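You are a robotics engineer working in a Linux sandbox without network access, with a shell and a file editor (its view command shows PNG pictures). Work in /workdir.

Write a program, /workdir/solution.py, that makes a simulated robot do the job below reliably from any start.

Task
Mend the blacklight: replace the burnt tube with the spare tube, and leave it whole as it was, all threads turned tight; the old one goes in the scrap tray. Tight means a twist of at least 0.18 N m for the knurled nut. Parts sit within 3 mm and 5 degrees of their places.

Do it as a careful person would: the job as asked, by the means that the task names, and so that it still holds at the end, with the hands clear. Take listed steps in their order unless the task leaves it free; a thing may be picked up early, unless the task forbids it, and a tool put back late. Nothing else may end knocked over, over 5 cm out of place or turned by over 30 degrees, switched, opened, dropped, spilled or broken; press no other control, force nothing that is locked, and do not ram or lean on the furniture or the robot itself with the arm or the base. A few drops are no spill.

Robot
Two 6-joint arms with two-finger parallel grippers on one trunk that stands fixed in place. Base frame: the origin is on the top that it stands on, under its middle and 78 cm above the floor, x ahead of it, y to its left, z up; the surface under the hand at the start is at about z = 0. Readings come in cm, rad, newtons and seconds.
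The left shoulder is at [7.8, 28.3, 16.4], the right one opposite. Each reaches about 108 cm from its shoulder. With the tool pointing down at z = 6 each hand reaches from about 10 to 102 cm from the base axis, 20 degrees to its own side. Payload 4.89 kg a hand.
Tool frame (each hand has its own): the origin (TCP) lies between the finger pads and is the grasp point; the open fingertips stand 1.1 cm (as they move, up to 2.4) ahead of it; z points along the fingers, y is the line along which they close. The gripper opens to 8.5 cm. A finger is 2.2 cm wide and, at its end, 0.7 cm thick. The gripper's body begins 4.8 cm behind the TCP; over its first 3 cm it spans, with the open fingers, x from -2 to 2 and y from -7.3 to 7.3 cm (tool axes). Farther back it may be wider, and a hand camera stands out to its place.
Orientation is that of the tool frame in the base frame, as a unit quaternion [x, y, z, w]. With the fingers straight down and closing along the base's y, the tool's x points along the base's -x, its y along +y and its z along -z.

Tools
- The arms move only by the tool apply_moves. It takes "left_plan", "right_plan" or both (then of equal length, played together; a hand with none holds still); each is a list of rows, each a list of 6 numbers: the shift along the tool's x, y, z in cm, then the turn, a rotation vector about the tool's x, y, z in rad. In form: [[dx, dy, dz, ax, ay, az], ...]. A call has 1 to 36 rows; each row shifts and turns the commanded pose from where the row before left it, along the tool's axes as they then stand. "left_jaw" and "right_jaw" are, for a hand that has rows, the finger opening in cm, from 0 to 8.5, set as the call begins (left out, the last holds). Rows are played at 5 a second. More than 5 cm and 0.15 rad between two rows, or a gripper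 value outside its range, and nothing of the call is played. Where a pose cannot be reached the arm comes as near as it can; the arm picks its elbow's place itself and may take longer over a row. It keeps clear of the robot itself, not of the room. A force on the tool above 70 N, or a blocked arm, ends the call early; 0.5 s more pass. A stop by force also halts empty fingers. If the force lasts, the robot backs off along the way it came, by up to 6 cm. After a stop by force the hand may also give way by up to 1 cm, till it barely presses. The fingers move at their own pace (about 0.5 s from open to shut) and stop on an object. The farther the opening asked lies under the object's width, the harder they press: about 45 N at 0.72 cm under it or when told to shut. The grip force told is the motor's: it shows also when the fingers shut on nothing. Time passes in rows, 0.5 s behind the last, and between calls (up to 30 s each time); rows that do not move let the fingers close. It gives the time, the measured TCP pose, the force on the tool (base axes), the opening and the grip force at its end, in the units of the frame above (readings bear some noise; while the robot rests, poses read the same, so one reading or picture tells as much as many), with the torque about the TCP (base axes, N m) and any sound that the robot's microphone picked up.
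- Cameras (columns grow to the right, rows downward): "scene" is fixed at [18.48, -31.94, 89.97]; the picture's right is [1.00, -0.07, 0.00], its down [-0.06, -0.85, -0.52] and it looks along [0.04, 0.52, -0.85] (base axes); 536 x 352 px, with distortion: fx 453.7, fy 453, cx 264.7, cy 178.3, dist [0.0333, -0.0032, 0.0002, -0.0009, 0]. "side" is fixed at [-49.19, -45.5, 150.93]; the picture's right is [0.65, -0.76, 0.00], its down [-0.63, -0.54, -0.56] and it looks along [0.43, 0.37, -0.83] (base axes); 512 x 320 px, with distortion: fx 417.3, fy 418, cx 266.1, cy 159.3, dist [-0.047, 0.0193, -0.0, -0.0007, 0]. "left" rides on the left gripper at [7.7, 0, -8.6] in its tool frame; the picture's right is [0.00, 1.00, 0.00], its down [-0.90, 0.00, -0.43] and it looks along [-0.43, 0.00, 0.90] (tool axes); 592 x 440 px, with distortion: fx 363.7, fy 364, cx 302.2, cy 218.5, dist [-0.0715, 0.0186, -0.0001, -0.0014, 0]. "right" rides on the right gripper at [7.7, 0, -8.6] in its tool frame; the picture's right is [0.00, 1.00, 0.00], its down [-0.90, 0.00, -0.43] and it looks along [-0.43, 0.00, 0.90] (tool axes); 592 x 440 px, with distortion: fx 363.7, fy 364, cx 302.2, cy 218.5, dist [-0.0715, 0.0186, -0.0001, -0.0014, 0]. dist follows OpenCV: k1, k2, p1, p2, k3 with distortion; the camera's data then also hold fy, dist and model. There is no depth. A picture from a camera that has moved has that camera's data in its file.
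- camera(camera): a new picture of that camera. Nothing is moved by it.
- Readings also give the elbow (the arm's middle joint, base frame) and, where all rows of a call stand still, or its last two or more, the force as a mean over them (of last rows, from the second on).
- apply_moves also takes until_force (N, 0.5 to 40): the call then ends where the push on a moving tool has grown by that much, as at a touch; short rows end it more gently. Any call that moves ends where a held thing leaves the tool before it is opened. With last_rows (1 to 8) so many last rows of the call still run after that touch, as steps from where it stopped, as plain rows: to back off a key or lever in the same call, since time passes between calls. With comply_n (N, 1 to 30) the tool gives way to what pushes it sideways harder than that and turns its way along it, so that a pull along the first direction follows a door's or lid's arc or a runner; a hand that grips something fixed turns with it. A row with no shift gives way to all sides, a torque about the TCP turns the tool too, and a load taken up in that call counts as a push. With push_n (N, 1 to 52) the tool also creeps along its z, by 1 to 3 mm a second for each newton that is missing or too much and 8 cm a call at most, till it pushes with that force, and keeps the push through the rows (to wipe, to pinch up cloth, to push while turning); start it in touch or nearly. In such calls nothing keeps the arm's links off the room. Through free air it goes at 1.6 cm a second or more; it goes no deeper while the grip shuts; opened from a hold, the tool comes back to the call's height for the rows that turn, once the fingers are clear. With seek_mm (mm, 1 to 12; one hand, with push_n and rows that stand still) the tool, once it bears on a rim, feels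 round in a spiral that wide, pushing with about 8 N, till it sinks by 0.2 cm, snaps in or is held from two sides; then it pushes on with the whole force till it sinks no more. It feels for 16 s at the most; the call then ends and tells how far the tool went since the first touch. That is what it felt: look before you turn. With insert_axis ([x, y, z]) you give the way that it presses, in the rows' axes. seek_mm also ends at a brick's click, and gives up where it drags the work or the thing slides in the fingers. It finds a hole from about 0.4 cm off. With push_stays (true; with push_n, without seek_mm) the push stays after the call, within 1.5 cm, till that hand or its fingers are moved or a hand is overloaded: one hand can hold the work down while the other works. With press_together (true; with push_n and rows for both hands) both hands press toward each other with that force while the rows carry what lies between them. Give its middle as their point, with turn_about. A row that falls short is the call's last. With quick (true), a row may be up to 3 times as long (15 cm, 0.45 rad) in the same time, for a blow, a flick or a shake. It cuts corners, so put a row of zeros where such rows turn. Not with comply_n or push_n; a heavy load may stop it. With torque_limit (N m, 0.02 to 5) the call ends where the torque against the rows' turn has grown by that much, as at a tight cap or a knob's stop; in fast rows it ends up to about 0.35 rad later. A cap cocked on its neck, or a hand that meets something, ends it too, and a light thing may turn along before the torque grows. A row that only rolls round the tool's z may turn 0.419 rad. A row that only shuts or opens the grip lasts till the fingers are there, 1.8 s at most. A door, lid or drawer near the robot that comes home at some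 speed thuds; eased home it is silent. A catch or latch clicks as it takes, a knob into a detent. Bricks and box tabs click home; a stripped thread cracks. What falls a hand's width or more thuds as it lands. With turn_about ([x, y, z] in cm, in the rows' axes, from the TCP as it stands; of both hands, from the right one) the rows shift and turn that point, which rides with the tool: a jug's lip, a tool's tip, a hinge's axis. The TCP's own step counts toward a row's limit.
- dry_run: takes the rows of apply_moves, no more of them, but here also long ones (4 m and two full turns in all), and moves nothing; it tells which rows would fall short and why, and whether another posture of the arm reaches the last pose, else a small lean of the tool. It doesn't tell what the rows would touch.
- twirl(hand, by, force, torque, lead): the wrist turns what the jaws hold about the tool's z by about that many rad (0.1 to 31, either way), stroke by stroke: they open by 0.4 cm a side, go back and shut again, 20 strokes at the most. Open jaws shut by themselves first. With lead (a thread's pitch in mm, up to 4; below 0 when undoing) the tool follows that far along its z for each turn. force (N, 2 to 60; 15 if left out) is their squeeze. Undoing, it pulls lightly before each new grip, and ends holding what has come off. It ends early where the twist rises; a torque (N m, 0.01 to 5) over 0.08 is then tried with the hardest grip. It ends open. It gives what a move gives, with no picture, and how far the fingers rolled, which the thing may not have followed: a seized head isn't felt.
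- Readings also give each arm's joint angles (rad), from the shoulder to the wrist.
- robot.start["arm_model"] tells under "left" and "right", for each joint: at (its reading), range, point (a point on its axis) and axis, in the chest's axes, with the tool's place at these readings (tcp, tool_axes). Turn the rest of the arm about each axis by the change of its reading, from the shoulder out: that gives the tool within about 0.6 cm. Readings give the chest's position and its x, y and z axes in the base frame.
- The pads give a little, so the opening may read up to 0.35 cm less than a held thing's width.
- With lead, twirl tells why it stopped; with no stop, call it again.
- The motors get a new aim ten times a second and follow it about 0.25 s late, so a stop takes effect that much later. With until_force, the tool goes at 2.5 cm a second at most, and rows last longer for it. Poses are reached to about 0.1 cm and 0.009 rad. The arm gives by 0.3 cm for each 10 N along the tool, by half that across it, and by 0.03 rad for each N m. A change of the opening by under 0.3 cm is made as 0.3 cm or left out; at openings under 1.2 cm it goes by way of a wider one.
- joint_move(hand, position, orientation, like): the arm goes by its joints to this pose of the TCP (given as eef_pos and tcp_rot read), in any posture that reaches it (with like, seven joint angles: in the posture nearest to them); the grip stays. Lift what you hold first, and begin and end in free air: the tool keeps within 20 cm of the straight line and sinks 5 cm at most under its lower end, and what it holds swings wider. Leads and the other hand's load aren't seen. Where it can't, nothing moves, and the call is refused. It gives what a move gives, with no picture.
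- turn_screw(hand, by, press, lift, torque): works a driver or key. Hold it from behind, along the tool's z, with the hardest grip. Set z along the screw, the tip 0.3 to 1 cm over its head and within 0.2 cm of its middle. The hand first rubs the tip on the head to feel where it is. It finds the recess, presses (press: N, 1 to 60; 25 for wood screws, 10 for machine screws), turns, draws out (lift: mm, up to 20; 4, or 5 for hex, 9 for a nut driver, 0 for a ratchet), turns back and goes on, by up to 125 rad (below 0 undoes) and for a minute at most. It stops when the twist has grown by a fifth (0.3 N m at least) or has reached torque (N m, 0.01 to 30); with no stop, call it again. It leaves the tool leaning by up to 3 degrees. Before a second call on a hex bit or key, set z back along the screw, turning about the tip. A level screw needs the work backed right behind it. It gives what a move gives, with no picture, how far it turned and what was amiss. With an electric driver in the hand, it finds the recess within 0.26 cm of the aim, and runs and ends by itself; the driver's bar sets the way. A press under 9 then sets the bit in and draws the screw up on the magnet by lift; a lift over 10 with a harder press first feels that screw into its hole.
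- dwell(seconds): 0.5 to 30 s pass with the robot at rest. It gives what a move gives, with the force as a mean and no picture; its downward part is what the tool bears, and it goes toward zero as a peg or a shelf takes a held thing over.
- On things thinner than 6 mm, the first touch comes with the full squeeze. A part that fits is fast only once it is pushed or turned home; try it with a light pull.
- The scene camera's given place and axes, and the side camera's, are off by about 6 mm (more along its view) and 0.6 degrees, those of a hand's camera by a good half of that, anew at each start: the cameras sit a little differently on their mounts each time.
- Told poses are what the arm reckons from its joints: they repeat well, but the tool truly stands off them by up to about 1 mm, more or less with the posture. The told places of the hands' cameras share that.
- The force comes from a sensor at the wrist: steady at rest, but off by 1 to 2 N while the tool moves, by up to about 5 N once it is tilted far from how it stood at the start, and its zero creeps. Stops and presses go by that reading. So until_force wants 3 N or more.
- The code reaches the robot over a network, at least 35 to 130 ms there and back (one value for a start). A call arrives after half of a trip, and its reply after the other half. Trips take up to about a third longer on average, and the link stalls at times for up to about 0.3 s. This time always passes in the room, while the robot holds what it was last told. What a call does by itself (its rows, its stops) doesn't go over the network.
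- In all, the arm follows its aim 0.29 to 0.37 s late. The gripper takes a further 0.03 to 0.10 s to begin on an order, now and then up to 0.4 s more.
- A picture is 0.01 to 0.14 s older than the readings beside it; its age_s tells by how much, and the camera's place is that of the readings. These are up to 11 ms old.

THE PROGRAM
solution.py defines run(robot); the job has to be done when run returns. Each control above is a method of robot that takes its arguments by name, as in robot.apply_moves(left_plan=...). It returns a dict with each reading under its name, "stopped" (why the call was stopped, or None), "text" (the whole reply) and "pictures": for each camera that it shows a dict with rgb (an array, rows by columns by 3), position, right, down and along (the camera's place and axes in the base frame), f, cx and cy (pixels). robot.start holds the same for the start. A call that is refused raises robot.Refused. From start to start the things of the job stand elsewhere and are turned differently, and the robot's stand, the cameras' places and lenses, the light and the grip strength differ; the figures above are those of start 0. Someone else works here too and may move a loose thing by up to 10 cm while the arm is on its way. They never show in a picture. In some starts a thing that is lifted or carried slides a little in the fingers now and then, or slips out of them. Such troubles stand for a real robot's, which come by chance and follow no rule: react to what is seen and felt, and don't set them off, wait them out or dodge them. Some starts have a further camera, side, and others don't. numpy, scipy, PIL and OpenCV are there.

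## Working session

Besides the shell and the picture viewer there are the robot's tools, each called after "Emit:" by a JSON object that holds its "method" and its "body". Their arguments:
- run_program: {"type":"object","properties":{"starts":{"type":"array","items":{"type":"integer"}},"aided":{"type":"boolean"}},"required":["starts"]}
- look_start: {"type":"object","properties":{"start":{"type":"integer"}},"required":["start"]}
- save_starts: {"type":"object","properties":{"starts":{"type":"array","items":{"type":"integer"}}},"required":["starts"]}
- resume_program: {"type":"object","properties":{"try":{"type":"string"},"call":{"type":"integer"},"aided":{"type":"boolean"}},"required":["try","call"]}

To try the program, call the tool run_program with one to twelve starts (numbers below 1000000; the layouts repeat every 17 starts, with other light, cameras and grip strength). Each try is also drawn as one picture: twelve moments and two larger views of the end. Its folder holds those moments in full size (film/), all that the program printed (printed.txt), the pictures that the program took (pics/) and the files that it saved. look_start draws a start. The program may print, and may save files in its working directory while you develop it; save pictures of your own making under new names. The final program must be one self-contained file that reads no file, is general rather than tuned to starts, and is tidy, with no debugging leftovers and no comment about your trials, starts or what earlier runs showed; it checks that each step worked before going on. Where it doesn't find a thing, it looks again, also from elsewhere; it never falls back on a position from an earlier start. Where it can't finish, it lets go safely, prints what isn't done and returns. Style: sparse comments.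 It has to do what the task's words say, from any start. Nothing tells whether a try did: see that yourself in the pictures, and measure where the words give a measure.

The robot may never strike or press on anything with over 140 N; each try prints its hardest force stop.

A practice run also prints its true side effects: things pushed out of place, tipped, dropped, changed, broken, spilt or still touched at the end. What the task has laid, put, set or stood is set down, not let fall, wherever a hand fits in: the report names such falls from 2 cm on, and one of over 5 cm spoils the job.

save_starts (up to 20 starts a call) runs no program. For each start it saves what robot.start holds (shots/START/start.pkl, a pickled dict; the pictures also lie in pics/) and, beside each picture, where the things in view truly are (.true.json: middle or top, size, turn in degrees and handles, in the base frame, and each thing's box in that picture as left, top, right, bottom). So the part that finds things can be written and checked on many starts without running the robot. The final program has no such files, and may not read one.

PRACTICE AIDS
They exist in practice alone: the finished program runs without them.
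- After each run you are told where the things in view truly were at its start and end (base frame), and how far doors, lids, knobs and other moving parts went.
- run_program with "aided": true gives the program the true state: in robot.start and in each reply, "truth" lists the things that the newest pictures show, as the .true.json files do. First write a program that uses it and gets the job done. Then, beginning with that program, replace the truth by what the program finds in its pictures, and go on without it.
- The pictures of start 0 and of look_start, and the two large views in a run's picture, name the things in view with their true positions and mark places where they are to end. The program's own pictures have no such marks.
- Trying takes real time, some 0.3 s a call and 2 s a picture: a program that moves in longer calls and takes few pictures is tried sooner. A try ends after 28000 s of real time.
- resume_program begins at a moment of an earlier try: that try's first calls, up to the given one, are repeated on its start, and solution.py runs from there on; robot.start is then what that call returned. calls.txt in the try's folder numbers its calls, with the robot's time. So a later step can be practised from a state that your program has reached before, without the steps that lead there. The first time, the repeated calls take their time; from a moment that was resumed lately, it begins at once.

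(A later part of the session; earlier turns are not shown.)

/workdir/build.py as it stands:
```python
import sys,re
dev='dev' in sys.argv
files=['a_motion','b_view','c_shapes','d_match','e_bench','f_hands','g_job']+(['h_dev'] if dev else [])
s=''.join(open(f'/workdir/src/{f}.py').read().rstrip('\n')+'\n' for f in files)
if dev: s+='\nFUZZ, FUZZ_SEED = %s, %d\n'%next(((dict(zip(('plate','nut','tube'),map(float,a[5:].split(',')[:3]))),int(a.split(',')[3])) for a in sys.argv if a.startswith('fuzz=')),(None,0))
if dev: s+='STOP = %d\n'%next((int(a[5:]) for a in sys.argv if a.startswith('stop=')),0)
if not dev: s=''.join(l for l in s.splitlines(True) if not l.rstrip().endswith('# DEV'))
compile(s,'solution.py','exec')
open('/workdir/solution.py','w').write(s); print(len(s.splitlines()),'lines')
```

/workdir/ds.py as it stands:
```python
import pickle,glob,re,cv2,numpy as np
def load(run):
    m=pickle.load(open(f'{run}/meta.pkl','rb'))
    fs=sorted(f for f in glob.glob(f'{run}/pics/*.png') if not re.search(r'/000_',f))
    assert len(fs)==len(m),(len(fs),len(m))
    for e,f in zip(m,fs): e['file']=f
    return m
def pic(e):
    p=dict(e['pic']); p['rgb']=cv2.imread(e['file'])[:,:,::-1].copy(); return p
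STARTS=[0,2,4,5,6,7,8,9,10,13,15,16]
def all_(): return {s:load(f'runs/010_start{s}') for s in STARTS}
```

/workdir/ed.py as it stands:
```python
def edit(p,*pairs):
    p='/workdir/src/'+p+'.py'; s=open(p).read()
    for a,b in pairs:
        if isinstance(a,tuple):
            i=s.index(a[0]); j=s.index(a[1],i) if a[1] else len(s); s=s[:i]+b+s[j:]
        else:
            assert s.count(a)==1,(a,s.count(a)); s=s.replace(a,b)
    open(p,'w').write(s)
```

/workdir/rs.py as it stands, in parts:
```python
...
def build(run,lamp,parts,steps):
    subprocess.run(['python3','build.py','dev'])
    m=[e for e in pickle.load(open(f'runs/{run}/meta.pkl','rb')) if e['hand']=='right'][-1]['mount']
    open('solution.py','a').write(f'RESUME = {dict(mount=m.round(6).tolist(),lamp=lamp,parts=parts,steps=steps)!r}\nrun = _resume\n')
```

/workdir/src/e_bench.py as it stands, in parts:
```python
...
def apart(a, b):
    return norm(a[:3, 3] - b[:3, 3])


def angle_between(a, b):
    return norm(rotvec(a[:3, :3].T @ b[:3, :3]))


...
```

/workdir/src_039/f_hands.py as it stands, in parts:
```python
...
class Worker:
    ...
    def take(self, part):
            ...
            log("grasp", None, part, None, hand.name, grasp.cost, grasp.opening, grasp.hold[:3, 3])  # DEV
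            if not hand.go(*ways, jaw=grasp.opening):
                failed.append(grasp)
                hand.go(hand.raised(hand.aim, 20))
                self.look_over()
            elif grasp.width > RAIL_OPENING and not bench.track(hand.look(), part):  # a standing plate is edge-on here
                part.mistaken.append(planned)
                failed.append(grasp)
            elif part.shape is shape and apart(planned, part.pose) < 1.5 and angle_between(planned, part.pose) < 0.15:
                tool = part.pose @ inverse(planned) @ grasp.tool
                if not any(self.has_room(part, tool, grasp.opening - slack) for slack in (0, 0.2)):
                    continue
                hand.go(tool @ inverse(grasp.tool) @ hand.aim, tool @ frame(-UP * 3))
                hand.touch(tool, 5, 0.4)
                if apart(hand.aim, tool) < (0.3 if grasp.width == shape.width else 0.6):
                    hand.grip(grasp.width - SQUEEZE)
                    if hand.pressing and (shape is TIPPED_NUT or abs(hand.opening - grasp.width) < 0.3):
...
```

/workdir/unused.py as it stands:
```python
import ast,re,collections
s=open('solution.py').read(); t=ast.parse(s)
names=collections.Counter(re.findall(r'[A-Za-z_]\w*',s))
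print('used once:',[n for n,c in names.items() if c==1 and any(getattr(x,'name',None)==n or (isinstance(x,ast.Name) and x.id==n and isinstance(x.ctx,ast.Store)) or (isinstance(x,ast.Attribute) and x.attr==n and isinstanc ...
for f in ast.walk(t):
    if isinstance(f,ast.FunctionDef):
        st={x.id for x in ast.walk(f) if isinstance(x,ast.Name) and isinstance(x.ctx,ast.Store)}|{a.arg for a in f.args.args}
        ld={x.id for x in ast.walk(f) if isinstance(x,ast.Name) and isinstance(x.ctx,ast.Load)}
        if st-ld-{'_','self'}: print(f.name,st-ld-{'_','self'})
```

```bash
cd /workdir; cat > /tmp/e.py <<'E'
from ed import edit
edit('f_hands',('''            elif part.shape is shape and apart(planned, part.pose) < 1.5 and angle_between(planned, part.pose) < 0.15:''','''            elif (part.shape is shape and apart(planned, part.pose) < 1.5
                  and angle_between(planned, part.pose) < (0.45 if shape in NUTS else 0.15)):'''))
E
PYTHONPATH=. python3 /tmp/e.py; awk '$2>836 && $2<846' runs/040_start127/calls.txt; python3 -c "from rs import build; build('040_start127',(18.1,15.0),{1:(25,-14,1.3,-90,False),3:(25,-14,1.2,-90,False),8:(16.7,-.8,.8,0,False),9:(20.6,25.4,9,0,True)},(11,12))"
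```

```text
1281 837.2 s apply_moves
1282 837.3 s camera
1283 837.6 s dry_run
1284 840.1 s apply_moves
1285 841.1 s apply_moves
1286 842.7 s apply_moves
1287 842.7 s dry_run
1288 845.1 s apply_moves
1289 845.1 s camera
2154 lines
```

Emit:
{"method": "resume_program", "body": {"try": "040_start127", "call": 1286, "aided": true}}

```text
start 127: the program ran to its end; ended at 1032 s after 103 calls; force stops 0; side effects: none; picture: runs/041_start127/film.png
truly, at the start (base frame, cm): tube guard middle [18.0, 15.0, 5.0], turned -90.0 degrees; filter pane middle [18.0, 15.0, 5.8], turned -90.0 degrees; lamp bezel middle [18.0, 15.0, 6.7], turned -90.0 degrees; spare tube middle [18.5, 43.0, 0.8], turned 81.0 degrees; knurled nut middle [18.0, 24.0, 7.9], turned -90.0 degrees; knurled nut middle [18.0, 6.0, 7.9], turned -90.0 degrees; scrap top [25.0, -14.0, 0.4], turned -90.0 degrees; leaflet middle [43.6, 15.2, 13.3], turned -93.0 degrees; blacklight housing middle [18.0, 15.0, 3.9], turned -90.0 degrees; scrap tray middle [25.0, -14.0, 1.3], turned -90.0 degrees; tube cradle middle [26.0, 43.0, 1.1], turned -90.0 degrees
truly, at the end (base frame, cm): tube guard middle [18.0, 15.0, 5.0], turned -90.0 degrees; filter pane middle [18.0, 14.9, 5.8], turned -90.0 degrees; lamp bezel middle [18.0, 14.9, 6.7], turned -90.0 degrees; spare tube middle [18.0, 14.9, 3.2], turned 90.0 degrees; knurled nut middle [18.1, 23.9, 7.9], turned 53.0 degrees; knurled nut middle [16.7, -0.8, 0.8], turned -43.0 degrees; scrap top [25.0, -14.0, 0.4], turned -90.0 degrees; blacklight housing middle [18.0, 14.9, 3.9], turned -91.0 degrees; tube cradle middle [26.2, 43.2, 1.1], turned -92.0 degrees; leaflet middle [43.6, 15.2, 13.3], turned -93.0 degrees; scrap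 tray middle [25.0, -14.0, 1.3], turned -90.0 degrees
A nut is tightened to 0.37 N m.
```

```bash
cd /workdir; grep -v "  mv \|  dry \|refresh\|leaflet\|twist\|lamp black" runs/041_start127/log.txt | cut -c1-170 | head -40; echo; grep "  dry " runs/040_start127/log.txt | awk '{print $1}' | uniq -c | sort -rn | head -5
```

```text
 847.0 STEP screw a nut on tight
 850.0 search knurled nut/I #2 ok e0.62 c0.97 s1.00 at [25.01 35.74  1.08] y0.4 t13.3 ERR [ 0.11 -0.16 -0.12] -0.0 tt162
 850.0 grasp knurled nut right 0.587 3.700 [-0.   -0.    2.19]
 878.8 track knurled nut/I #3 ok e0.71 c0.97 s1.00 at [24.97 35.83  1.15] y-1.1 t17.1 ERR [ 0.07 -0.07 -0.05] -0.0 tt162
 886.2 hold knurled nut/I #4 ok e0.69 c0.97 s0.73 at [25.02 35.79  5.24] y-90.4 t17.2 ERR [ 0.02 -0.11  0.04] 0.0 tt162 rel [ 0.02 -0.03  2.12]
 886.2 TURN UP knurled nut 2 0.850
 894.2 hold knurled nut/I #5 BAD e0.67 c0.37 s0.72 at [26.3   0.77  5.53] y90.2 t65.7 ERR [ 0.   -0.03  0.03] 0.0 tt115 rel [-0.01  0.03  2.11]
 901.9 track knurled nut/T #6 ok e0.60 c0.98 s1.00 at [27.02  0.19  1.3 ] y88.3 t0.0 ERR [ 0.02 -0.01  0.  ] -0.0 tt90
 901.9 grasp knurled nut right 0.384 3.700 [-0.  -0.   1.9]
 907.4 track knurled nut/T #7 ok e0.75 c0.98 s1.00 at [26.98 -0.    1.3 ] y83.3 t0.0 ERR [-0.02 -0.2   0.  ] 0.0 tt90
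 914.0 hold knurled nut/T #8 ok e0.64 c0.98 s0.75 at [26.99 -0.03  5.03] y83.3 t14.5 ERR [-0.01 -0.23 -0.27] 0.0 tt90 rel [ 0.15 -0.01  2.17]
 914.0 TURN UP knurled nut 1 0.448
 922.5 hold knurled nut/T #9 ok e0.75 c0.98 s0.76 at [25.83  0.56  5.07] y-90.2 t74.5 ERR [ 0.03 -0.24 -0.43] 0.0 tt30 rel [ 0.34 -0.04  2.33]
 929.3 track knurled nut/U #10 ok e0.65 c0.97 s1.00 at [25.9  1.8  0.8] y-90.3 t0.0 ERR [ 0.1 -0.1  0. ] 0.0 tt0
 929.3 grasp knurled nut right 0.000 3.700 [ 0.   -0.    1.87]
 933.2 track knurled nut/U #11 ok e0.84 c0.97 s1.00 at [25.84  1.79  0.8 ] y-90.3 t0.0 ERR [ 0.04 -0.11  0.  ] 0.0 tt0
 941.2 hold knurled nut/U #12 ok e0.76 c0.97 s0.63 at [25.85  1.81  4.77] y-90.3 t0.1 ERR [ 0.05 -0.09 -0.03] 0.0 tt0 rel [-0.04 -0.01  1.89]
 944.6 hold knurled nut/U #13 ok e0.67 c0.97 s0.65 at [18.09 23.89  9.58] y54.3 t0.1 ERR [ 0.09 -0.01  0.08] 0.0 tt0 rel [-0.12  0.06  1.8 ]
 946.3 hold knurled nut/U #14 ok e0.69 c0.97 s0.63 at [18.14 23.74  9.23] y53.7 t0.1 ERR [ 0.04 -0.06  0.03] 0.0 tt0 rel [-0.16  0.08  1.77]
1031.5 seated? knurled nut/U #15 ok e0.76 c0.97 s1.00 at [18.24 23.79  8.01] y-90.8 t0.0 ERR [ 0.14 -0.11  0.11] 0.0 tt0 rel [0.06 0.   0.11]

    484 547.5
    196 489.6
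    190 684.4
     20 525.7
      6 975.9
```

```bash
cd /workdir; rm -rf src_041; cp -r src src_041; python3 build.py; python3 unused.py; awk 'length>120' solution.py; grep -n -i "DEV\b\|log(\|log_\|truth\|open(\|pickle\|start [0-9]\|trial\b" solution.py | head; python3 -m pyflakes solution.py 2>&1 | head; grep -n "#" solution.py | grep -v "# -----" | cut -c1-170; cp solution.py final_041.py
```

```text
1976 lines
used once: ['numpy']
318:        level = np.log(self.rgb + 14)
338:        r, g, b = np.moveaxis(np.log((self.rgb + 8) / (grey + 8)), 2, 0)
709:        steps = solve(lambda trial: misses(view, moved(pose, trial), *pairs), steps, spread)
771:            steps = solve(lambda trial: np.concatenate(
772:                [misses(view, seen_at(view, trial), *pair) for view, pair in zip(views, pairs)]), steps, spread)
python3.13: No module named pyflakes
355:        self.colours["glass"] = np.maximum(self.colours["purple"], over(light, 0.2, 0.2))  # or its glare
700:    if shape is PANE and abs(pose[2, 2]) < 0.6:  # on edge, its glass hardly shows a colour
1021:        if 0.3 < free.edges < 0.8:  # it may lean on something
1147:LEVELS = (4.0, 8.7, 9.7, 12.0, 19.0)  # heights at which a load may be carried
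1148:LANE_X = 22.0  # detours pass here, between the robot and the leaflet
1459:            elif grasp.width > RAIL_OPENING and not bench.track(hand.look(), part):  # a standing plate is edge-on here
1496:        yaws = yaw_of(pose) + np.array([0, PI]) if shape in TUBES else np.arange(8) * PI / 4  # a tube would roll away
1633:TIGHT = (0.32, 0.3, 0.27, 0.25, 0.23)  # N m, asked of each new grip; the fingers slip at about this
1929:        # Gripping the nut draws the lamp along, so it is gripped just where it was undone.
```

Emit:
{"method": "run_program", "body": {"starts": [200,201,202,203,204,205,206,207,208,209,210,211]}}

```text
start 200: the program ran to its end; ended at 680 s after 405 calls; force stops 0; side effects: none; picture: runs/042_start200/film.png
truly, at the start (base frame, cm): tube guard middle [18.0, -10.0, 5.0], turned -90.0 degrees; filter pane middle [18.0, -10.0, 5.8], turned -90.0 degrees; lamp bezel middle [18.0, -10.0, 6.7], turned -90.0 degrees; spare tube middle [22.5, 19.1, 1.1], turned 7.0 degrees; knurled nut middle [18.0, -1.0, 7.9], turned -90.0 degrees; knurled nut middle [18.0, -19.0, 7.9], turned -90.0 degrees; scrap top [25.0, -39.0, 0.4], turned -90.0 degrees; leaflet middle [42.6, -13.2, 13.3], turned -87.0 degrees; scrap tray middle [25.0, -39.0, 1.3], turned -90.0 degrees; blacklight housing middle [18.0, -10.0, 3.9], turned -90.0 degrees
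truly, at the end (base frame, cm): tube guard middle [17.9, -9.8, 5.0], turned -90.0 degrees; filter pane middle [17.9, -9.9, 5.8], turned -91.0 degrees; lamp bezel middle [17.9, -9.9, 6.7], turned -91.0 degrees; spare tube middle [17.9, -9.9, 3.2], turned 90.0 degrees; knurled nut middle [17.9, -0.9, 7.9], turned -36.0 degrees; knurled nut middle [17.8, -18.9, 7.9], turned -29.0 degrees; burnt tube middle [24.6, -39.0, 1.2], turned -89.0 degrees; scrap top [25.0, -39.0, 0.4], turned -90.0 degrees; scrap tray middle [25.0, -39.0, 1.3], turned -90.0 degrees; leaflet middle [42.6, -13.2, 13.3], turned -87.0 degrees; blacklight housing middle [17.9, -9.9, 3.9], turned -90.0 degrees
The lamp bezel slipped out of the fingers.
A nut is tightened to 0.39 N m.
A nut is tightened to 0.41 N m.
The blacklight is mended and the burnt tube lies in the scrap tray.

start 201: the program ran to its end; ended at 619 s after 402 calls; force stops 0; side effects: none; picture: runs/042_start201/film.png
truly, at the start (base frame, cm): tube guard middle [18.0, 10.0, 5.0], turned -90.0 degrees; filter pane middle [18.0, 10.0, 5.8], turned -90.0 degrees; lamp bezel middle [18.0, 10.0, 6.7], turned -90.0 degrees; spare tube middle [25.8, 34.9, 1.3], turned -8.0 degrees; knurled nut middle [18.0, 19.0, 7.9], turned -90.0 degrees; knurled nut middle [18.0, 1.0, 7.9], turned -90.0 degrees; scrap top [25.0, -19.0, 0.4], turned -90.0 degrees; leaflet middle [44.5, 10.2, 13.3], turned -93.0 degrees; scrap tray middle [25.0, -19.0, 1.3], turned -90.0 degrees; tube cradle middle [21.0, 33.8, 1.1], turned -115.0 degrees; blacklight housing middle [18.0, 10.0, 3.9], turned -90.0 degrees
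truly, at the end (base frame, cm): tube guard middle [18.0, 10.0, 5.0], turned -90.0 degrees; filter pane middle [17.9, 10.0, 5.8], turned -90.0 degrees; lamp bezel middle [17.9, 10.0, 6.7], turned -90.0 degrees; spare tube middle [18.0, 10.0, 3.2], turned 90.0 degrees; knurled nut middle [18.0, 19.0, 7.9], turned -52.0 degrees; knurled nut middle [17.9, 1.0, 7.9], turned -37.0 degrees; burnt tube middle [25.0, -19.0, 1.2], turned -90.0 degrees; scrap top [25.0, -19.0, 0.4], turned -90.0 degrees; scrap tray middle [25.0, -19.0, 1.3], turned -90.0 degrees; leaflet middle [44.5, 10.2, 13.3], turned -93.0 degrees; blacklight housing middle [18.0, 10.0, 3.9], turned -90.0 degrees
The knurled nut slipped out of the fingers.
A nut is tightened to 0.36 N m.
A nut is tightened to 0.35 N m.
The blacklight is mended and the burnt tube lies in the scrap tray.

start 202: the program ran to its end; ended at 589 s after 356 calls; force stops 0; side effects: none; picture: runs/042_start202/film.png
truly, at the start (base frame, cm): tube guard middle [18.0, -10.0, 5.0], turned -90.0 degrees; filter pane middle [18.0, -10.0, 5.8], turned -90.0 degrees; lamp bezel middle [18.0, -10.0, 6.7], turned -90.0 degrees; spare tube middle [10.7, 8.5, 0.8], turned 120.0 degrees; knurled nut middle [18.0, -1.0, 7.9], turned -90.0 degrees; knurled nut middle [18.0, -19.0, 7.9], turned -90.0 degrees; scrap top [25.0, -39.0, 0.4], turned -90.0 degrees; leaflet middle [42.2, -13.7, 13.3], turned -91.0 degrees; scrap tray middle [25.0, -39.0, 1.3], turned -90.0 degrees
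truly, at the end (base frame, cm): tube guard middle [17.9, -10.0, 5.0], turned -90.0 degrees; filter pane middle [17.9, -10.0, 5.8], turned -90.0 degrees; lamp bezel middle [17.9, -10.0, 6.7], turned -90.0 degrees; spare tube middle [17.9, -10.0, 3.2], turned 90.0 degrees; knurled nut middle [17.9, -1.0, 7.9], turned -35.0 degrees; knurled nut middle [17.9, -19.0, 7.9], turned -32.0 degrees; burnt tube middle [24.9, -39.0, 1.2], turned -90.0 degrees; scrap top [25.0, -39.0, 0.4], turned -90.0 degrees; scrap tray middle [25.0, -39.0, 1.3], turned -90.0 degrees; leaflet middle [42.2, -13.7, 13.3], turned -91.0 degrees; blacklight housing middle [17.9, -10.0, 3.9], turned -90.0 degrees
A nut is tightened to 0.34 N m.
A nut is tightened to 0.36 N m.
The blacklight is mended and the burnt tube lies in the scrap tray.

start 203: the program ran to its end; ended at 595 s after 371 calls; force stops 0; side effects: none; picture: runs/042_start203/film.png
truly, at the start (base frame, cm): tube guard middle [13.0, 0.0, 5.0], turned -90.0 degrees; filter pane middle [13.0, 0.0, 5.8], turned -90.0 degrees; lamp bezel middle [13.0, 0.0, 6.7], turned -90.0 degrees; spare tube middle [5.6, 19.5, 0.8], turned -3.0 degrees; knurled nut middle [13.0, 9.0, 7.9], turned -90.0 degrees; knurled nut middle [13.0, -9.0, 7.9], turned -90.0 degrees; scrap top [20.0, -29.0, 0.4], turned -90.0 degrees; leaflet middle [39.1, -3.8, 13.3], turned -86.0 degrees
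truly, at the end (base frame, cm): tube guard middle [13.1, 0.0, 5.0], turned -91.0 degrees; filter pane middle [13.1, 0.0, 5.8], turned -90.0 degrees; lamp bezel middle [13.1, 0.0, 6.7], turned -90.0 degrees; spare tube middle [13.1, -0.1, 3.2], turned 89.0 degrees; knurled nut middle [13.2, 8.9, 7.9], turned -25.0 degrees; knurled nut middle [13.0, -9.1, 7.9], turned -41.0 degrees; burnt tube middle [20.2, -29.0, 1.2], turned -90.0 degrees; scrap top [20.0, -29.0, 0.4], turned -90.0 degrees; leaflet middle [39.1, -3.8, 13.3], turned -86.0 degrees; blacklight housing middle [13.1, -0.1, 3.9], turned -91.0 degrees
A nut is tightened to 0.36 N m.
A nut is tightened to 0.34 N m.
The blacklight is mended and the burnt tube lies in the scrap tray.

start 204: the program ran to its end; ended at 679 s after 421 calls; force stops 0; side effects: none; picture: runs/042_start204/film.png
truly, at the start (base frame, cm): tube guard middle [18.0, 20.0, 5.0], turned -90.0 degrees; filter pane middle [18.0, 20.0, 5.8], turned -90.0 degrees; lamp bezel middle [18.0, 20.0, 6.7], turned -90.0 degrees; spare tube middle [23.5, 55.5, 1.2], turned -169.0 degrees; knurled nut middle [18.0, 29.0, 7.9], turned -90.0 degrees; knurled nut middle [18.0, 11.0, 7.9], turned -90.0 degrees; scrap top [25.0, -9.0, 0.4], turned -90.0 degrees; blacklight housing middle [18.0, 20.0, 3.9], turned -90.0 degrees; leaflet middle [43.5, 17.7, 13.3], turned -95.0 degrees; tube cradle middle [17.1, 56.2, 1.1], turned -128.0 degrees; scrap tray middle [25.0, -9.0, 1.3], turned -90.0 degrees
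truly, at the end (base frame, cm): tube guard middle [18.1, 19.9, 5.0], turned -90.0 degrees; filter pane middle [18.1, 19.9, 5.8], turned -90.0 degrees; lamp bezel middle [18.0, 19.9, 6.7], turned -90.0 degrees; spare tube middle [18.1, 19.9, 3.2], turned -90.0 degrees; knurled nut middle [18.1, 28.9, 7.9], turned 128.0 degrees; knurled nut middle [18.0, 10.9, 7.9], turned -32.0 degrees; burnt tube middle [25.1, -9.0, 1.2], turned -90.0 degrees; scrap top [25.0, -9.0, 0.4], turned -90.0 degrees; scrap tray middle [25.0, -9.0, 1.3], turned -90.0 degrees; leaflet middle [43.5, 17.7, 13.3], turned -95.0 degrees; blacklight housing middle [18.1, 19.9, 3.9], turned -90.0 degrees
The knurled nut slipped out of the fingers.
A nut is tightened to 0.38 N m.
A nut is tightened to 0.32 N m.
The blacklight is mended and the burnt tube lies in the scrap tray.

start 205: the program ran to its end; ended at 616 s after 366 calls; force stops 0; side effects: none; picture: runs/042_start205/film.png
truly, at the start (base frame, cm): tube guard middle [13.0, 5.0, 5.0], turned -90.0 degrees; filter pane middle [13.0, 5.0, 5.8], turned -90.0 degrees; lamp bezel middle [13.0, 5.0, 6.7], turned -90.0 degrees; spare tube middle [24.8, 26.2, 1.2], turned -41.0 degrees; knurled nut middle [13.0, 14.0, 7.9], turned -90.0 degrees; knurled nut middle [13.0, -4.0, 7.9], turned -90.0 degrees; scrap top [20.0, -24.0, 0.4], turned -90.0 degrees; leaflet middle [39.1, -4.9, 13.3], turned -96.0 degrees
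truly, at the end (base frame, cm): tube guard middle [13.0, 5.0, 5.0], turned -90.0 degrees; filter pane middle [13.0, 5.0, 5.8], turned -90.0 degrees; lamp bezel middle [13.0, 4.9, 6.7], turned -90.0 degrees; spare tube middle [12.9, 4.9, 3.2], turned -90.0 degrees; knurled nut middle [12.9, 13.9, 7.9], turned -19.0 degrees; knurled nut middle [12.9, -4.1, 7.9], turned -38.0 degrees; burnt tube middle [20.0, -24.1, 1.2], turned -90.0 degrees; scrap top [20.0, -24.0, 0.4], turned -90.0 degrees; scrap tray middle [20.0, -24.0, 1.3], turned -90.0 degrees; leaflet middle [39.1, -4.9, 13.3], turned -96.0 degrees; blacklight housing middle [12.9, 4.9, 3.9], turned -90.0 degrees
A nut is tightened to 0.33 N m.
A nut is tightened to 0.36 N m.
The blacklight is mended and the burnt tube lies in the scrap tray.

start 206: the program ran to its end; ended at 619 s after 375 calls; force stops 0; side effects: none; picture: runs/042_start206/film.png
truly, at the start (base frame, cm): tube guard middle [18.0, 5.0, 5.0], turned -90.0 degrees; filter pane middle [18.0, 5.0, 5.8], turned -90.0 degrees; lamp bezel middle [18.0, 5.0, 6.7], turned -90.0 degrees; spare tube middle [16.4, 29.8, 0.8], turned 141.0 degrees; knurled nut middle [18.0, 14.0, 7.9], turned -90.0 degrees; knurled nut middle [18.0, -4.0, 7.9], turned -90.0 degrees; scrap top [25.0, -24.0, 0.4], turned -90.0 degrees; leaflet middle [44.1, 11.7, 13.3], turned -90.0 degrees; tube cradle middle [24.9, 37.2, 1.1], turned -97.0 degrees; scrap tray middle [25.0, -24.0, 1.3], turned -90.0 degrees; blacklight housing middle [18.0, 5.0, 3.9], turned -90.0 degrees
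truly, at the end (base frame, cm): tube guard middle [18.0, 5.0, 5.0], turned -90.0 degrees; filter pane middle [17.9, 5.0, 5.8], turned -90.0 degrees; lamp bezel middle [18.0, 5.0, 6.7], turned -90.0 degrees; spare tube middle [17.9, 5.0, 3.2], turned 89.0 degrees; knurled nut middle [18.0, 14.0, 7.9], turned -25.0 degrees; knurled nut middle [17.9, -4.0, 7.9], turned -99.0 degrees; burnt tube middle [25.1, -24.1, 1.2], turned -89.0 degrees; scrap top [25.0, -24.0, 0.4], turned -90.0 degrees; scrap tray middle [25.0, -24.0, 1.3], turned -90.0 degrees; blacklight housing middle [17.9, 5.0, 3.9], turned -90.0 degrees; leaflet middle [44.1, 11.7, 13.3], turned -90.0 degrees
A nut is tightened to 0.34 N m.
A nut is tightened to 0.36 N m.
The blacklight is mended and the burnt tube lies in the scrap tray.

start 207: the program ran to its end; ended at 670 s after 429 calls; force stops 0; side effects: none; picture: runs/042_start207/film.png
truly, at the start (base frame, cm): tube guard middle [18.0, 0.0, 5.0], turned -90.0 degrees; filter pane middle [18.0, 0.0, 5.8], turned -90.0 degrees; lamp bezel middle [18.0, 0.0, 6.7], turned -90.0 degrees; spare tube middle [23.6, 30.1, 1.1], turned -176.0 degrees; knurled nut middle [18.0, 9.0, 7.9], turned -90.0 degrees; knurled nut middle [18.0, -9.0, 7.9], turned -90.0 degrees; scrap top [25.0, -29.0, 0.4], turned -90.0 degrees; leaflet middle [44.3, 1.6, 13.3], turned -82.0 degrees
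truly, at the end (base frame, cm): tube guard middle [19.7, 0.2, 5.0], turned -99.0 degrees; filter pane middle [19.6, 0.2, 5.8], turned -99.0 degrees; lamp bezel middle [19.6, 0.1, 6.7], turned -99.0 degrees; spare tube middle [19.6, 0.2, 3.2], turned -99.0 degrees; knurled nut middle [21.1, 9.1, 7.9], turned -32.0 degrees; knurled nut middle [18.2, -8.7, 7.9], turned -20.0 degrees; burnt tube middle [25.0, -29.0, 1.2], turned -90.0 degrees; scrap top [25.0, -29.0, 0.4], turned -90.0 degrees; scrap tray middle [25.0, -29.0, 1.3], turned -90.0 degrees; blacklight housing middle [19.6, 0.2, 3.9], turned -99.0 degrees; leaflet middle [44.3, 1.6, 13.3], turned -82.0 degrees
The lamp bezel slipped out of the fingers.
A nut is tightened to 0.36 N m.
A nut is tightened to 0.38 N m.
The blacklight is mended and the burnt tube lies in the scrap tray.

start 208: the program ran to its end; ended at 582 s after 350 calls; force stops 0; side effects: none; picture: runs/042_start208/film.png
truly, at the start (base frame, cm): tube guard middle [18.0, 0.0, 5.0], turned -90.0 degrees; filter pane middle [18.0, 0.0, 5.8], turned -90.0 degrees; lamp bezel middle [18.0, 0.0, 6.7], turned -90.0 degrees; spare tube middle [13.2, 21.4, 0.8], turned -125.0 degrees; knurled nut middle [18.0, 9.0, 7.9], turned -90.0 degrees; knurled nut middle [18.0, -9.0, 7.9], turned -90.0 degrees; scrap top [25.0, -29.0, 0.4], turned -90.0 degrees; leaflet middle [42.1, 9.7, 13.3], turned -94.0 degrees
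truly, at the end (base frame, cm): tube guard middle [17.9, -0.1, 5.0], turned -90.0 degrees; filter pane middle [17.9, -0.1, 5.8], turned -90.0 degrees; lamp bezel middle [17.9, -0.1, 6.7], turned -90.0 degrees; spare tube middle [17.9, -0.1, 3.2], turned -90.0 degrees; knurled nut middle [17.9, 8.9, 7.9], turned -28.0 degrees; knurled nut middle [17.8, -9.1, 7.9], turned -19.0 degrees; burnt tube middle [25.0, -29.1, 1.2], turned -90.0 degrees; scrap top [25.0, -29.0, 0.4], turned -90.0 degrees; scrap tray middle [25.0, -29.0, 1.3], turned -90.0 degrees; blacklight housing middle [17.9, -0.1, 3.9], turned -90.0 degrees
A nut is tightened to 0.33 N m.
A nut is tightened to 0.33 N m.
The blacklight is mended and the burnt tube lies in the scrap tray.

start 209: the program ran to its end; ended at 532 s after 400 calls; force stops 0; side effects: none; picture: runs/042_start209/film.png
truly, at the start (base frame, cm): tube guard middle [13.0, 5.0, 5.0], turned -90.0 degrees; filter pane middle [13.0, 5.0, 5.8], turned -90.0 degrees; lamp bezel middle [13.0, 5.0, 6.7], turned -90.0 degrees; spare tube middle [8.1, 26.4, 0.8], turned 12.0 degrees; knurled nut middle [13.0, 14.0, 7.9], turned -90.0 degrees; knurled nut middle [13.0, -4.0, 7.9], turned -90.0 degrees; scrap top [20.0, -24.0, 0.4], turned -90.0 degrees; leaflet middle [36.8, 10.3, 13.3], turned -93.0 degrees; tube cradle middle [21.0, 33.0, 1.1], turned -90.0 degrees; blacklight housing middle [13.0, 5.0, 3.9], turned -90.0 degrees; scrap tray middle [20.0, -24.0, 1.3], turned -90.0 degrees
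truly, at the end (base frame, cm): tube guard middle [22.2, 5.8, 2.1], turned -92.0 degrees; filter pane middle [22.6, 5.2, 1.3], turned -90.0 degrees; lamp bezel middle [22.6, 5.1, 0.4], turned -90.0 degrees; spare tube middle [13.0, 5.0, 3.2], turned 90.0 degrees; knurled nut middle [21.0, 19.6, 0.8], turned -43.0 degrees; knurled nut middle [21.0, -8.5, 0.8], turned -43.0 degrees; burnt tube middle [20.0, -24.1, 1.2], turned -89.0 degrees; scrap top [20.0, -24.0, 0.4], turned -90.0 degrees; leaflet middle [36.8, 10.3, 13.3], turned -93.0 degrees; blacklight housing middle [13.0, 5.0, 3.9], turned -90.0 degrees; scrap tray middle [20.0, -24.0, 1.3], turned -90.0 degrees; tube cradle middle [21.0, 33.0, 1.1], turned -90.0 degrees
Stopped, because it did not work after several tries. Not done: put the tube guard back; put the filter pane back; put the lamp bezel back; screw a nut on tight; screw a nut on tight; check the result.

start 210: the program ran to its end; ended at 694 s after 446 calls; force stops 0; side effects: none; picture: runs/042_start210/film.png
truly, at the start (base frame, cm): tube guard middle [13.0, 15.0, 5.0], turned -90.0 degrees; filter pane middle [13.0, 15.0, 5.8], turned -90.0 degrees; lamp bezel middle [13.0, 15.0, 6.7], turned -90.0 degrees; spare tube middle [25.7, 51.0, 0.8], turned -88.0 degrees; knurled nut middle [13.0, 24.0, 7.9], turned -90.0 degrees; knurled nut middle [13.0, 6.0, 7.9], turned -90.0 degrees; scrap top [20.0, -14.0, 0.4], turned -90.0 degrees; tube cradle middle [21.0, 43.0, 1.1], turned -90.0 degrees; leaflet middle [38.9, 10.2, 13.3], turned -84.0 degrees
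truly, at the end (base frame, cm): tube guard middle [13.0, 15.0, 5.0], turned -90.0 degrees; filter pane middle [13.0, 15.0, 5.8], turned -90.0 degrees; lamp bezel middle [13.1, 15.0, 6.7], turned -90.0 degrees; spare tube middle [13.0, 15.0, 3.2], turned 90.0 degrees; knurled nut middle [13.1, 24.0, 7.9], turned -22.0 degrees; knurled nut middle [13.0, 6.0, 7.9], turned -89.0 degrees; burnt tube middle [20.0, -14.0, 1.2], turned -89.0 degrees; scrap top [20.0, -14.0, 0.4], turned -90.0 degrees; scrap tray middle [20.0, -14.0, 1.3], turned -90.0 degrees; leaflet middle [38.9, 10.2, 13.3], turned -84.0 degrees; blacklight housing middle [13.0, 15.0, 3.9], turned -90.0 degrees
A nut is tightened to 0.34 N m.
A nut is tightened to 0.33 N m.
The blacklight is mended and the burnt tube lies in the scrap tray.

start 211: the program ran to its end; ended at 677 s after 421 calls; force stops 0; side effects: none; picture: runs/042_start211/film.png
truly, at the start (base frame, cm): tube guard middle [13.0, 0.0, 5.0], turned -90.0 degrees; filter pane middle [13.0, 0.0, 5.8], turned -90.0 degrees; lamp bezel middle [13.0, 0.0, 6.7], turned -90.0 degrees; spare tube middle [17.6, 16.7, 0.8], turned -170.0 degrees; knurled nut middle [13.0, 9.0, 7.9], turned -90.0 degrees; knurled nut middle [13.0, -9.0, 7.9], turned -90.0 degrees; scrap top [20.0, -29.0, 0.4], turned -90.0 degrees; leaflet middle [38.6, -1.2, 13.3], turned -84.0 degrees
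truly, at the end (base frame, cm): tube guard middle [12.8, -0.2, 5.0], turned -91.0 degrees; filter pane middle [12.9, -0.2, 5.8], turned -91.0 degrees; lamp bezel middle [12.8, -0.2, 6.7], turned -91.0 degrees; spare tube middle [12.8, -0.2, 3.2], turned -90.0 degrees; knurled nut middle [13.0, 8.8, 7.9], turned -22.0 degrees; knurled nut middle [12.7, -9.2, 7.9], turned -45.0 degrees; burnt tube middle [19.7, -28.6, 1.2], turned -90.0 degrees; scrap top [20.0, -29.0, 0.4], turned -90.0 degrees; leaflet middle [38.6, -1.2, 13.3], turned -84.0 degrees; blacklight housing middle [12.8, -0.2, 3.9], turned -91.0 degrees
A nut is tightened to 0.35 N m.
A nut is tightened to 0.30 N m.
The blacklight is mended and the burnt tube lies in the scrap tray.
```

```bash
cd /workdir; ls runs/042_start209/pics/*.png | wc -l; tail -130 runs/042_start209/calls.txt | awk '{printf "%s %s %s; ", $1,$2,$4}'; echo; ls runs/042_start209/pics/*.png | sort -t/ -k4 -n | tail -40 | xargs -n1 basename | tr '\n' ' '; cat pv.py
```

```text
88
271 326.9 dry_run; 272 330.7 apply_moves; 273 330.8 camera; 274 332.5 apply_moves; 275 332.6 camera; 276 335.1 apply_moves; 277 336.2 apply_moves; 278 338.2 apply_moves; 279 338.2 camera; 280 338.5 dry_run; 281 340.9 apply_moves; 282 340.9 camera; 283 342.7 apply_moves; 284 345.0 apply_moves; 285 346.4 apply_moves; 286 347.5 apply_moves; 287 347.6 camera; 288 347.9 dry_run; 289 349.6 apply_moves; 290 349.7 camera; 291 350.0 dry_run; 292 353.2 apply_moves; 293 353.2 camera; 294 355.3 dry_run; 295 357.5 apply_moves; 296 357.5 camera; 297 359.9 dry_run; 298 363.3 apply_moves; 299 363.4 camera; 300 366.1 dry_run; 301 369.2 apply_moves; 302 369.3 camera; 303 369.7 dry_run; 304 372.8 apply_moves; 305 372.9 camera; 306 375.6 dry_run; 307 377.8 apply_moves; 308 377.9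 camera; 309 380.4 dry_run; 310 383.7 apply_moves; 311 383.8 camera; 312 386.3 dry_run; 313 389.5 apply_moves; 314 389.6 camera; 315 389.9 dry_run; 316 393.1 apply_moves; 317 393.2 camera; 318 395.7 dry_run; 319 397.8 apply_moves; 320 397.9 camera; 321 400.2 dry_run; 322 403.6 apply_moves; 323 403.7 camera; 324 405.9 dry_run; 325 409.0 apply_moves; 326 409.1 camera; 327 409.4 dry_run; 328 413.2 apply_moves; 329 413.2 camera; 330 415.2 dry_run; 331 417.3 apply_moves; 332 417.4 camera; 333 419.4 dry_run; 334 422.8 apply_moves; 335 422.8 camera; 336 424.9 dry_run; 337 428.0 apply_moves; 338 428.1 camera; 339 428.4 dry_run; 340 432.0 apply_moves; 341 432.1 camera; 342 434.3 dry_run; 343 436.5 apply_moves; 344 436.6 camera; 345 438.6 dry_run; 346 441.8 apply_moves; 347 441.9 camera; 348 442.2 dry_run; 349 445.9 apply_moves; 350 446.0 camera; 351 448.1 dry_run; 352 450.4 apply_moves; 353 450.5 camera; 354 452.5 dry_run; 355 455.8 apply_moves; 356 455.9 camera; 357 457.9 dry_run; 358 461.1 apply_moves; 359 461.2 camera; 360 461.5 dry_run; 361 465.3 apply_moves; 362 465.3 camera; 363 467.6 dry_run; 364 469.8 apply_moves; 365 469.9 camera; 366 471.8 dry_run; 367 475.2 apply_moves; 368 475.3 camera; 369 477.3 dry_run; 370 480.5 apply_moves; 371 480.6 camera; 372 481.0 dry_run; 373 484.1 apply_moves; 374 484.2 camera; 375 486.9 dry_run; 376 489.0 apply_moves; 377 489.1 camera; 378 491.4 dry_run; 379 494.8 apply_moves; 380 494.8 camera; 381 496.9 dry_run; 382 500.0 apply_moves; 383 500.1 camera; 384 500.5 dry_run; 385 503.7 apply_moves; 386 503.7 camera; 387 506.5 dry_run; 388 508.6 apply_moves; 389 508.7 camera; 390 511.2 dry_run; 391 514.5 apply_moves; 392 514.6 camera; 393 517.4 dry_run; 394 520.5 apply_moves; 395 520.6 camera; 396 525.6 apply_moves; 397 526.7 apply_moves; 398 528.7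 apply_moves; 399 529.8 apply_moves; 400 531.6 apply_moves; 
310_right.png 314_right.png 317_right.png 323_right.png 326_right.png 329_right.png 332_right.png 336_right.png 339_right.png 342_right.png 345_right.png 349_right.png 352_right.png 355_right.png 358_right.png 361_right.png 365_right.png 368_right.png 371_right.png 374_right.png 378_right.png 381_right.png 384_right.png 387_right.png 390_right.png 393_right.png 397_right.png 400_right.png 403_right.png 406_right.png 409_right.png 413_right.png 416_right.png 419_right.png 422_right.png 425_right.png 429_right.png 432_right.png 435_right.png 438_right.png # pv.py RUN n n n : montage of program pictures
from lv import *
S=shots(sys.argv[1]); ims=[]
for n in map(int,sys.argv[2:]):
    im=(255*(cv2.imread(S[n]['file'])/255.)**0.75).astype(np.uint8); cv2.putText(im,str(n),(5,20),0,0.7,(0,0,255),2); ims.append(im)
while len(ims)%3 and len(ims)>3: ims.append(0*ims[0])
k=min(3,len(ims))
cv2.imwrite('v/a.png',np.vstack([np.hstack(ims[i:i+k]) for i in range(0,len(ims),k)]))
```

View /workdir/runs/042_start209/film.png

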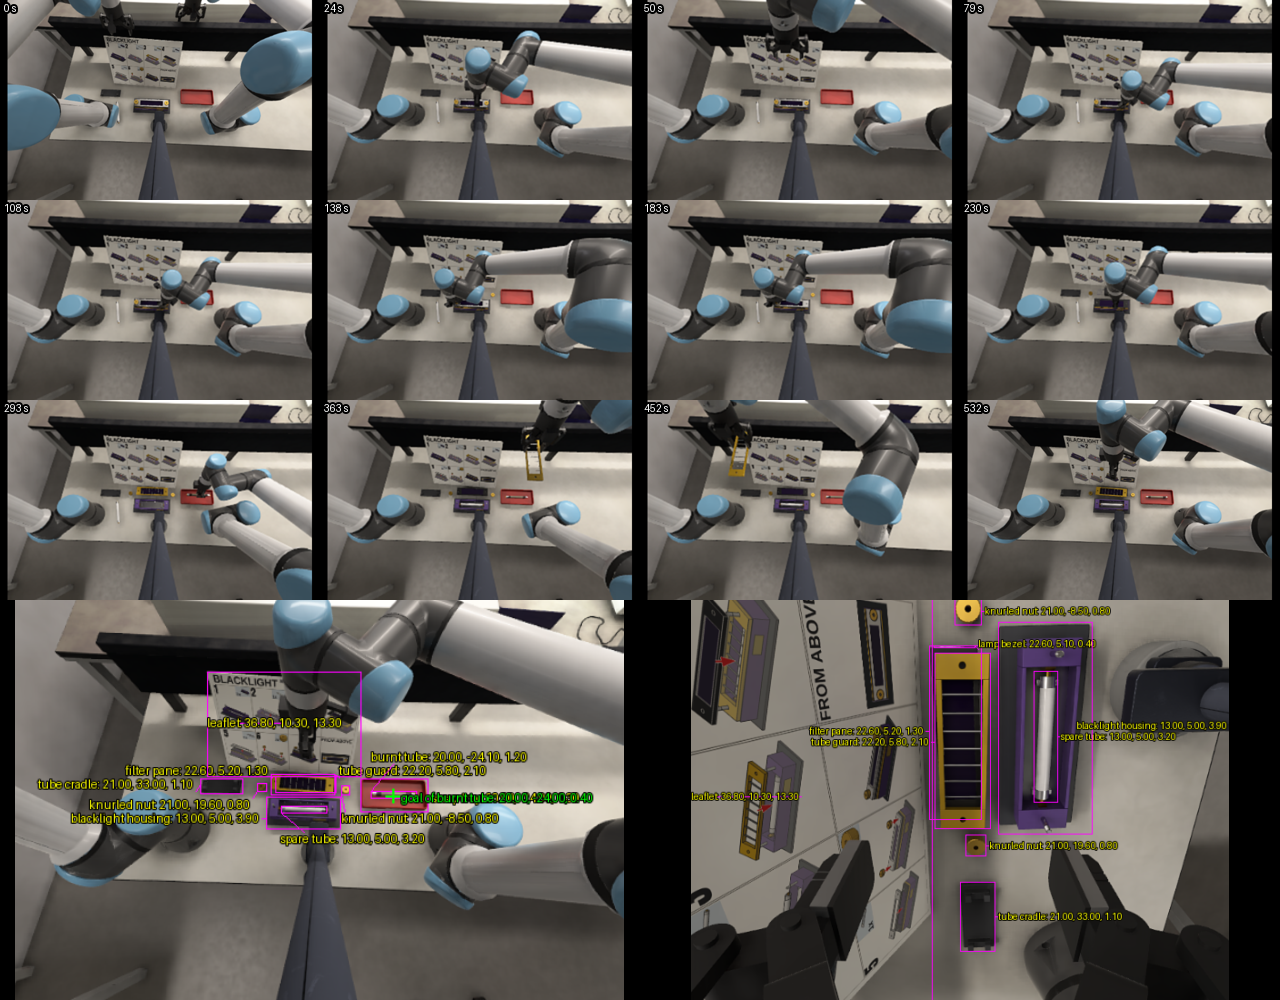

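```bash
cd /workdir; cat > pm.py <<'E'
import sys,cv2,numpy as np
ims=[]
for n in sys.argv[2:]:
    im=cv2.imread(f'runs/{sys.argv[1]}/pics/{int(n):03d}_right.png'); cv2.putText(im,n,(5,20),0,0.7,(0,0,255),2); ims.append(im)
while len(ims)%3: ims.append(0*ims[0])
cv2.imwrite('v/a.png',np.vstack([np.hstack(ims[i:i+3]) for i in range(0,len(ims),3)]))
E
python3 pm.py 042_start209 317 323 326 329 332 336 339 342 345; cat runs/042_start209/pics/326_right.json | head -c 700; cat vh.py
```

```text
{"position": [13.01, -5.51, 19.63], "right": [-1.0, 0.0042, 0.0009], "down": [0.0043, 0.9028, 0.4301], "along": [0.001, 0.4301, -0.9028], "f": 363.7, "cx": 302.2, "cy": 218.5, "fy": 364.0, "dist": [-0.0715, 0.0186, -0.0001, -0.0014, 0], "model": "radial", "age_s": 0.123}import sys,pickle,numpy as np,cv2
from scipy.spatial import cKDTree
from scipy.ndimage import map_coordinates, maximum_filter
from scipy import fft
from scipy.optimize import least_squares
import os
from collections import namedtuple
for f in ('a_motion','b_view','c_shapes','d_match'):
    if os.path.exists(f'/workdir/src/{f}.py'): exec(compile(open(f'/workdir/src/{f}.py').read(),f,'exec'))
from ds import *; from mont import mont
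np.set_printoptions(precision=3,suppress=True,linewidth=160)
def view(e,mount=np.eye(4)):
    v=View(pic(e),mount); v.hide(e['tool'],fingers(e['opening'])); v.raw=cv2.imread(e['file']); return v
def overlay(v,shape,pose,im=None,col=None,scale=1):
    if im is None: im=cv2.resize((255*(v.raw/255.)**0.7).astype(np.uint8),None,fx=scale,fy=scale,interpolation=cv2.INTER_CUBIC)
    pts,tan=shape.outline(eye_in(v,pose)); pix=draw(v,pose,pts)
    *pairs,clear=pair_edges(v,shape,pose,1.0); ms=misses(v,pose,*pairs)
    good=draw(v,pose,pairs[0][abs(ms)<1])
    for P,c in ((pix[clear],(0,0,255)),(good,col or (0,255,0))):
        for p in P: cv2.circle(im,tuple(((p+0.5)*scale*16-8).astype(int)),16,c,-1,cv2.LINE_AA,4)
    return im
def tr(e,name,near=None):
    c=[t for t in e['truth'] if t['name']==name and 'centre' in t]
    if not c: return None
    t=min(c,key=lambda t:norm(np.subtract(t['centre'],near))) if near is not None else c[0]
    return flat(*t['centre'],np.radians(t['yaw']))
def lamp_truth(e):
    p=tr(e,'blacklight housing'); 
    return None if p is None else at_height(p,0)
```

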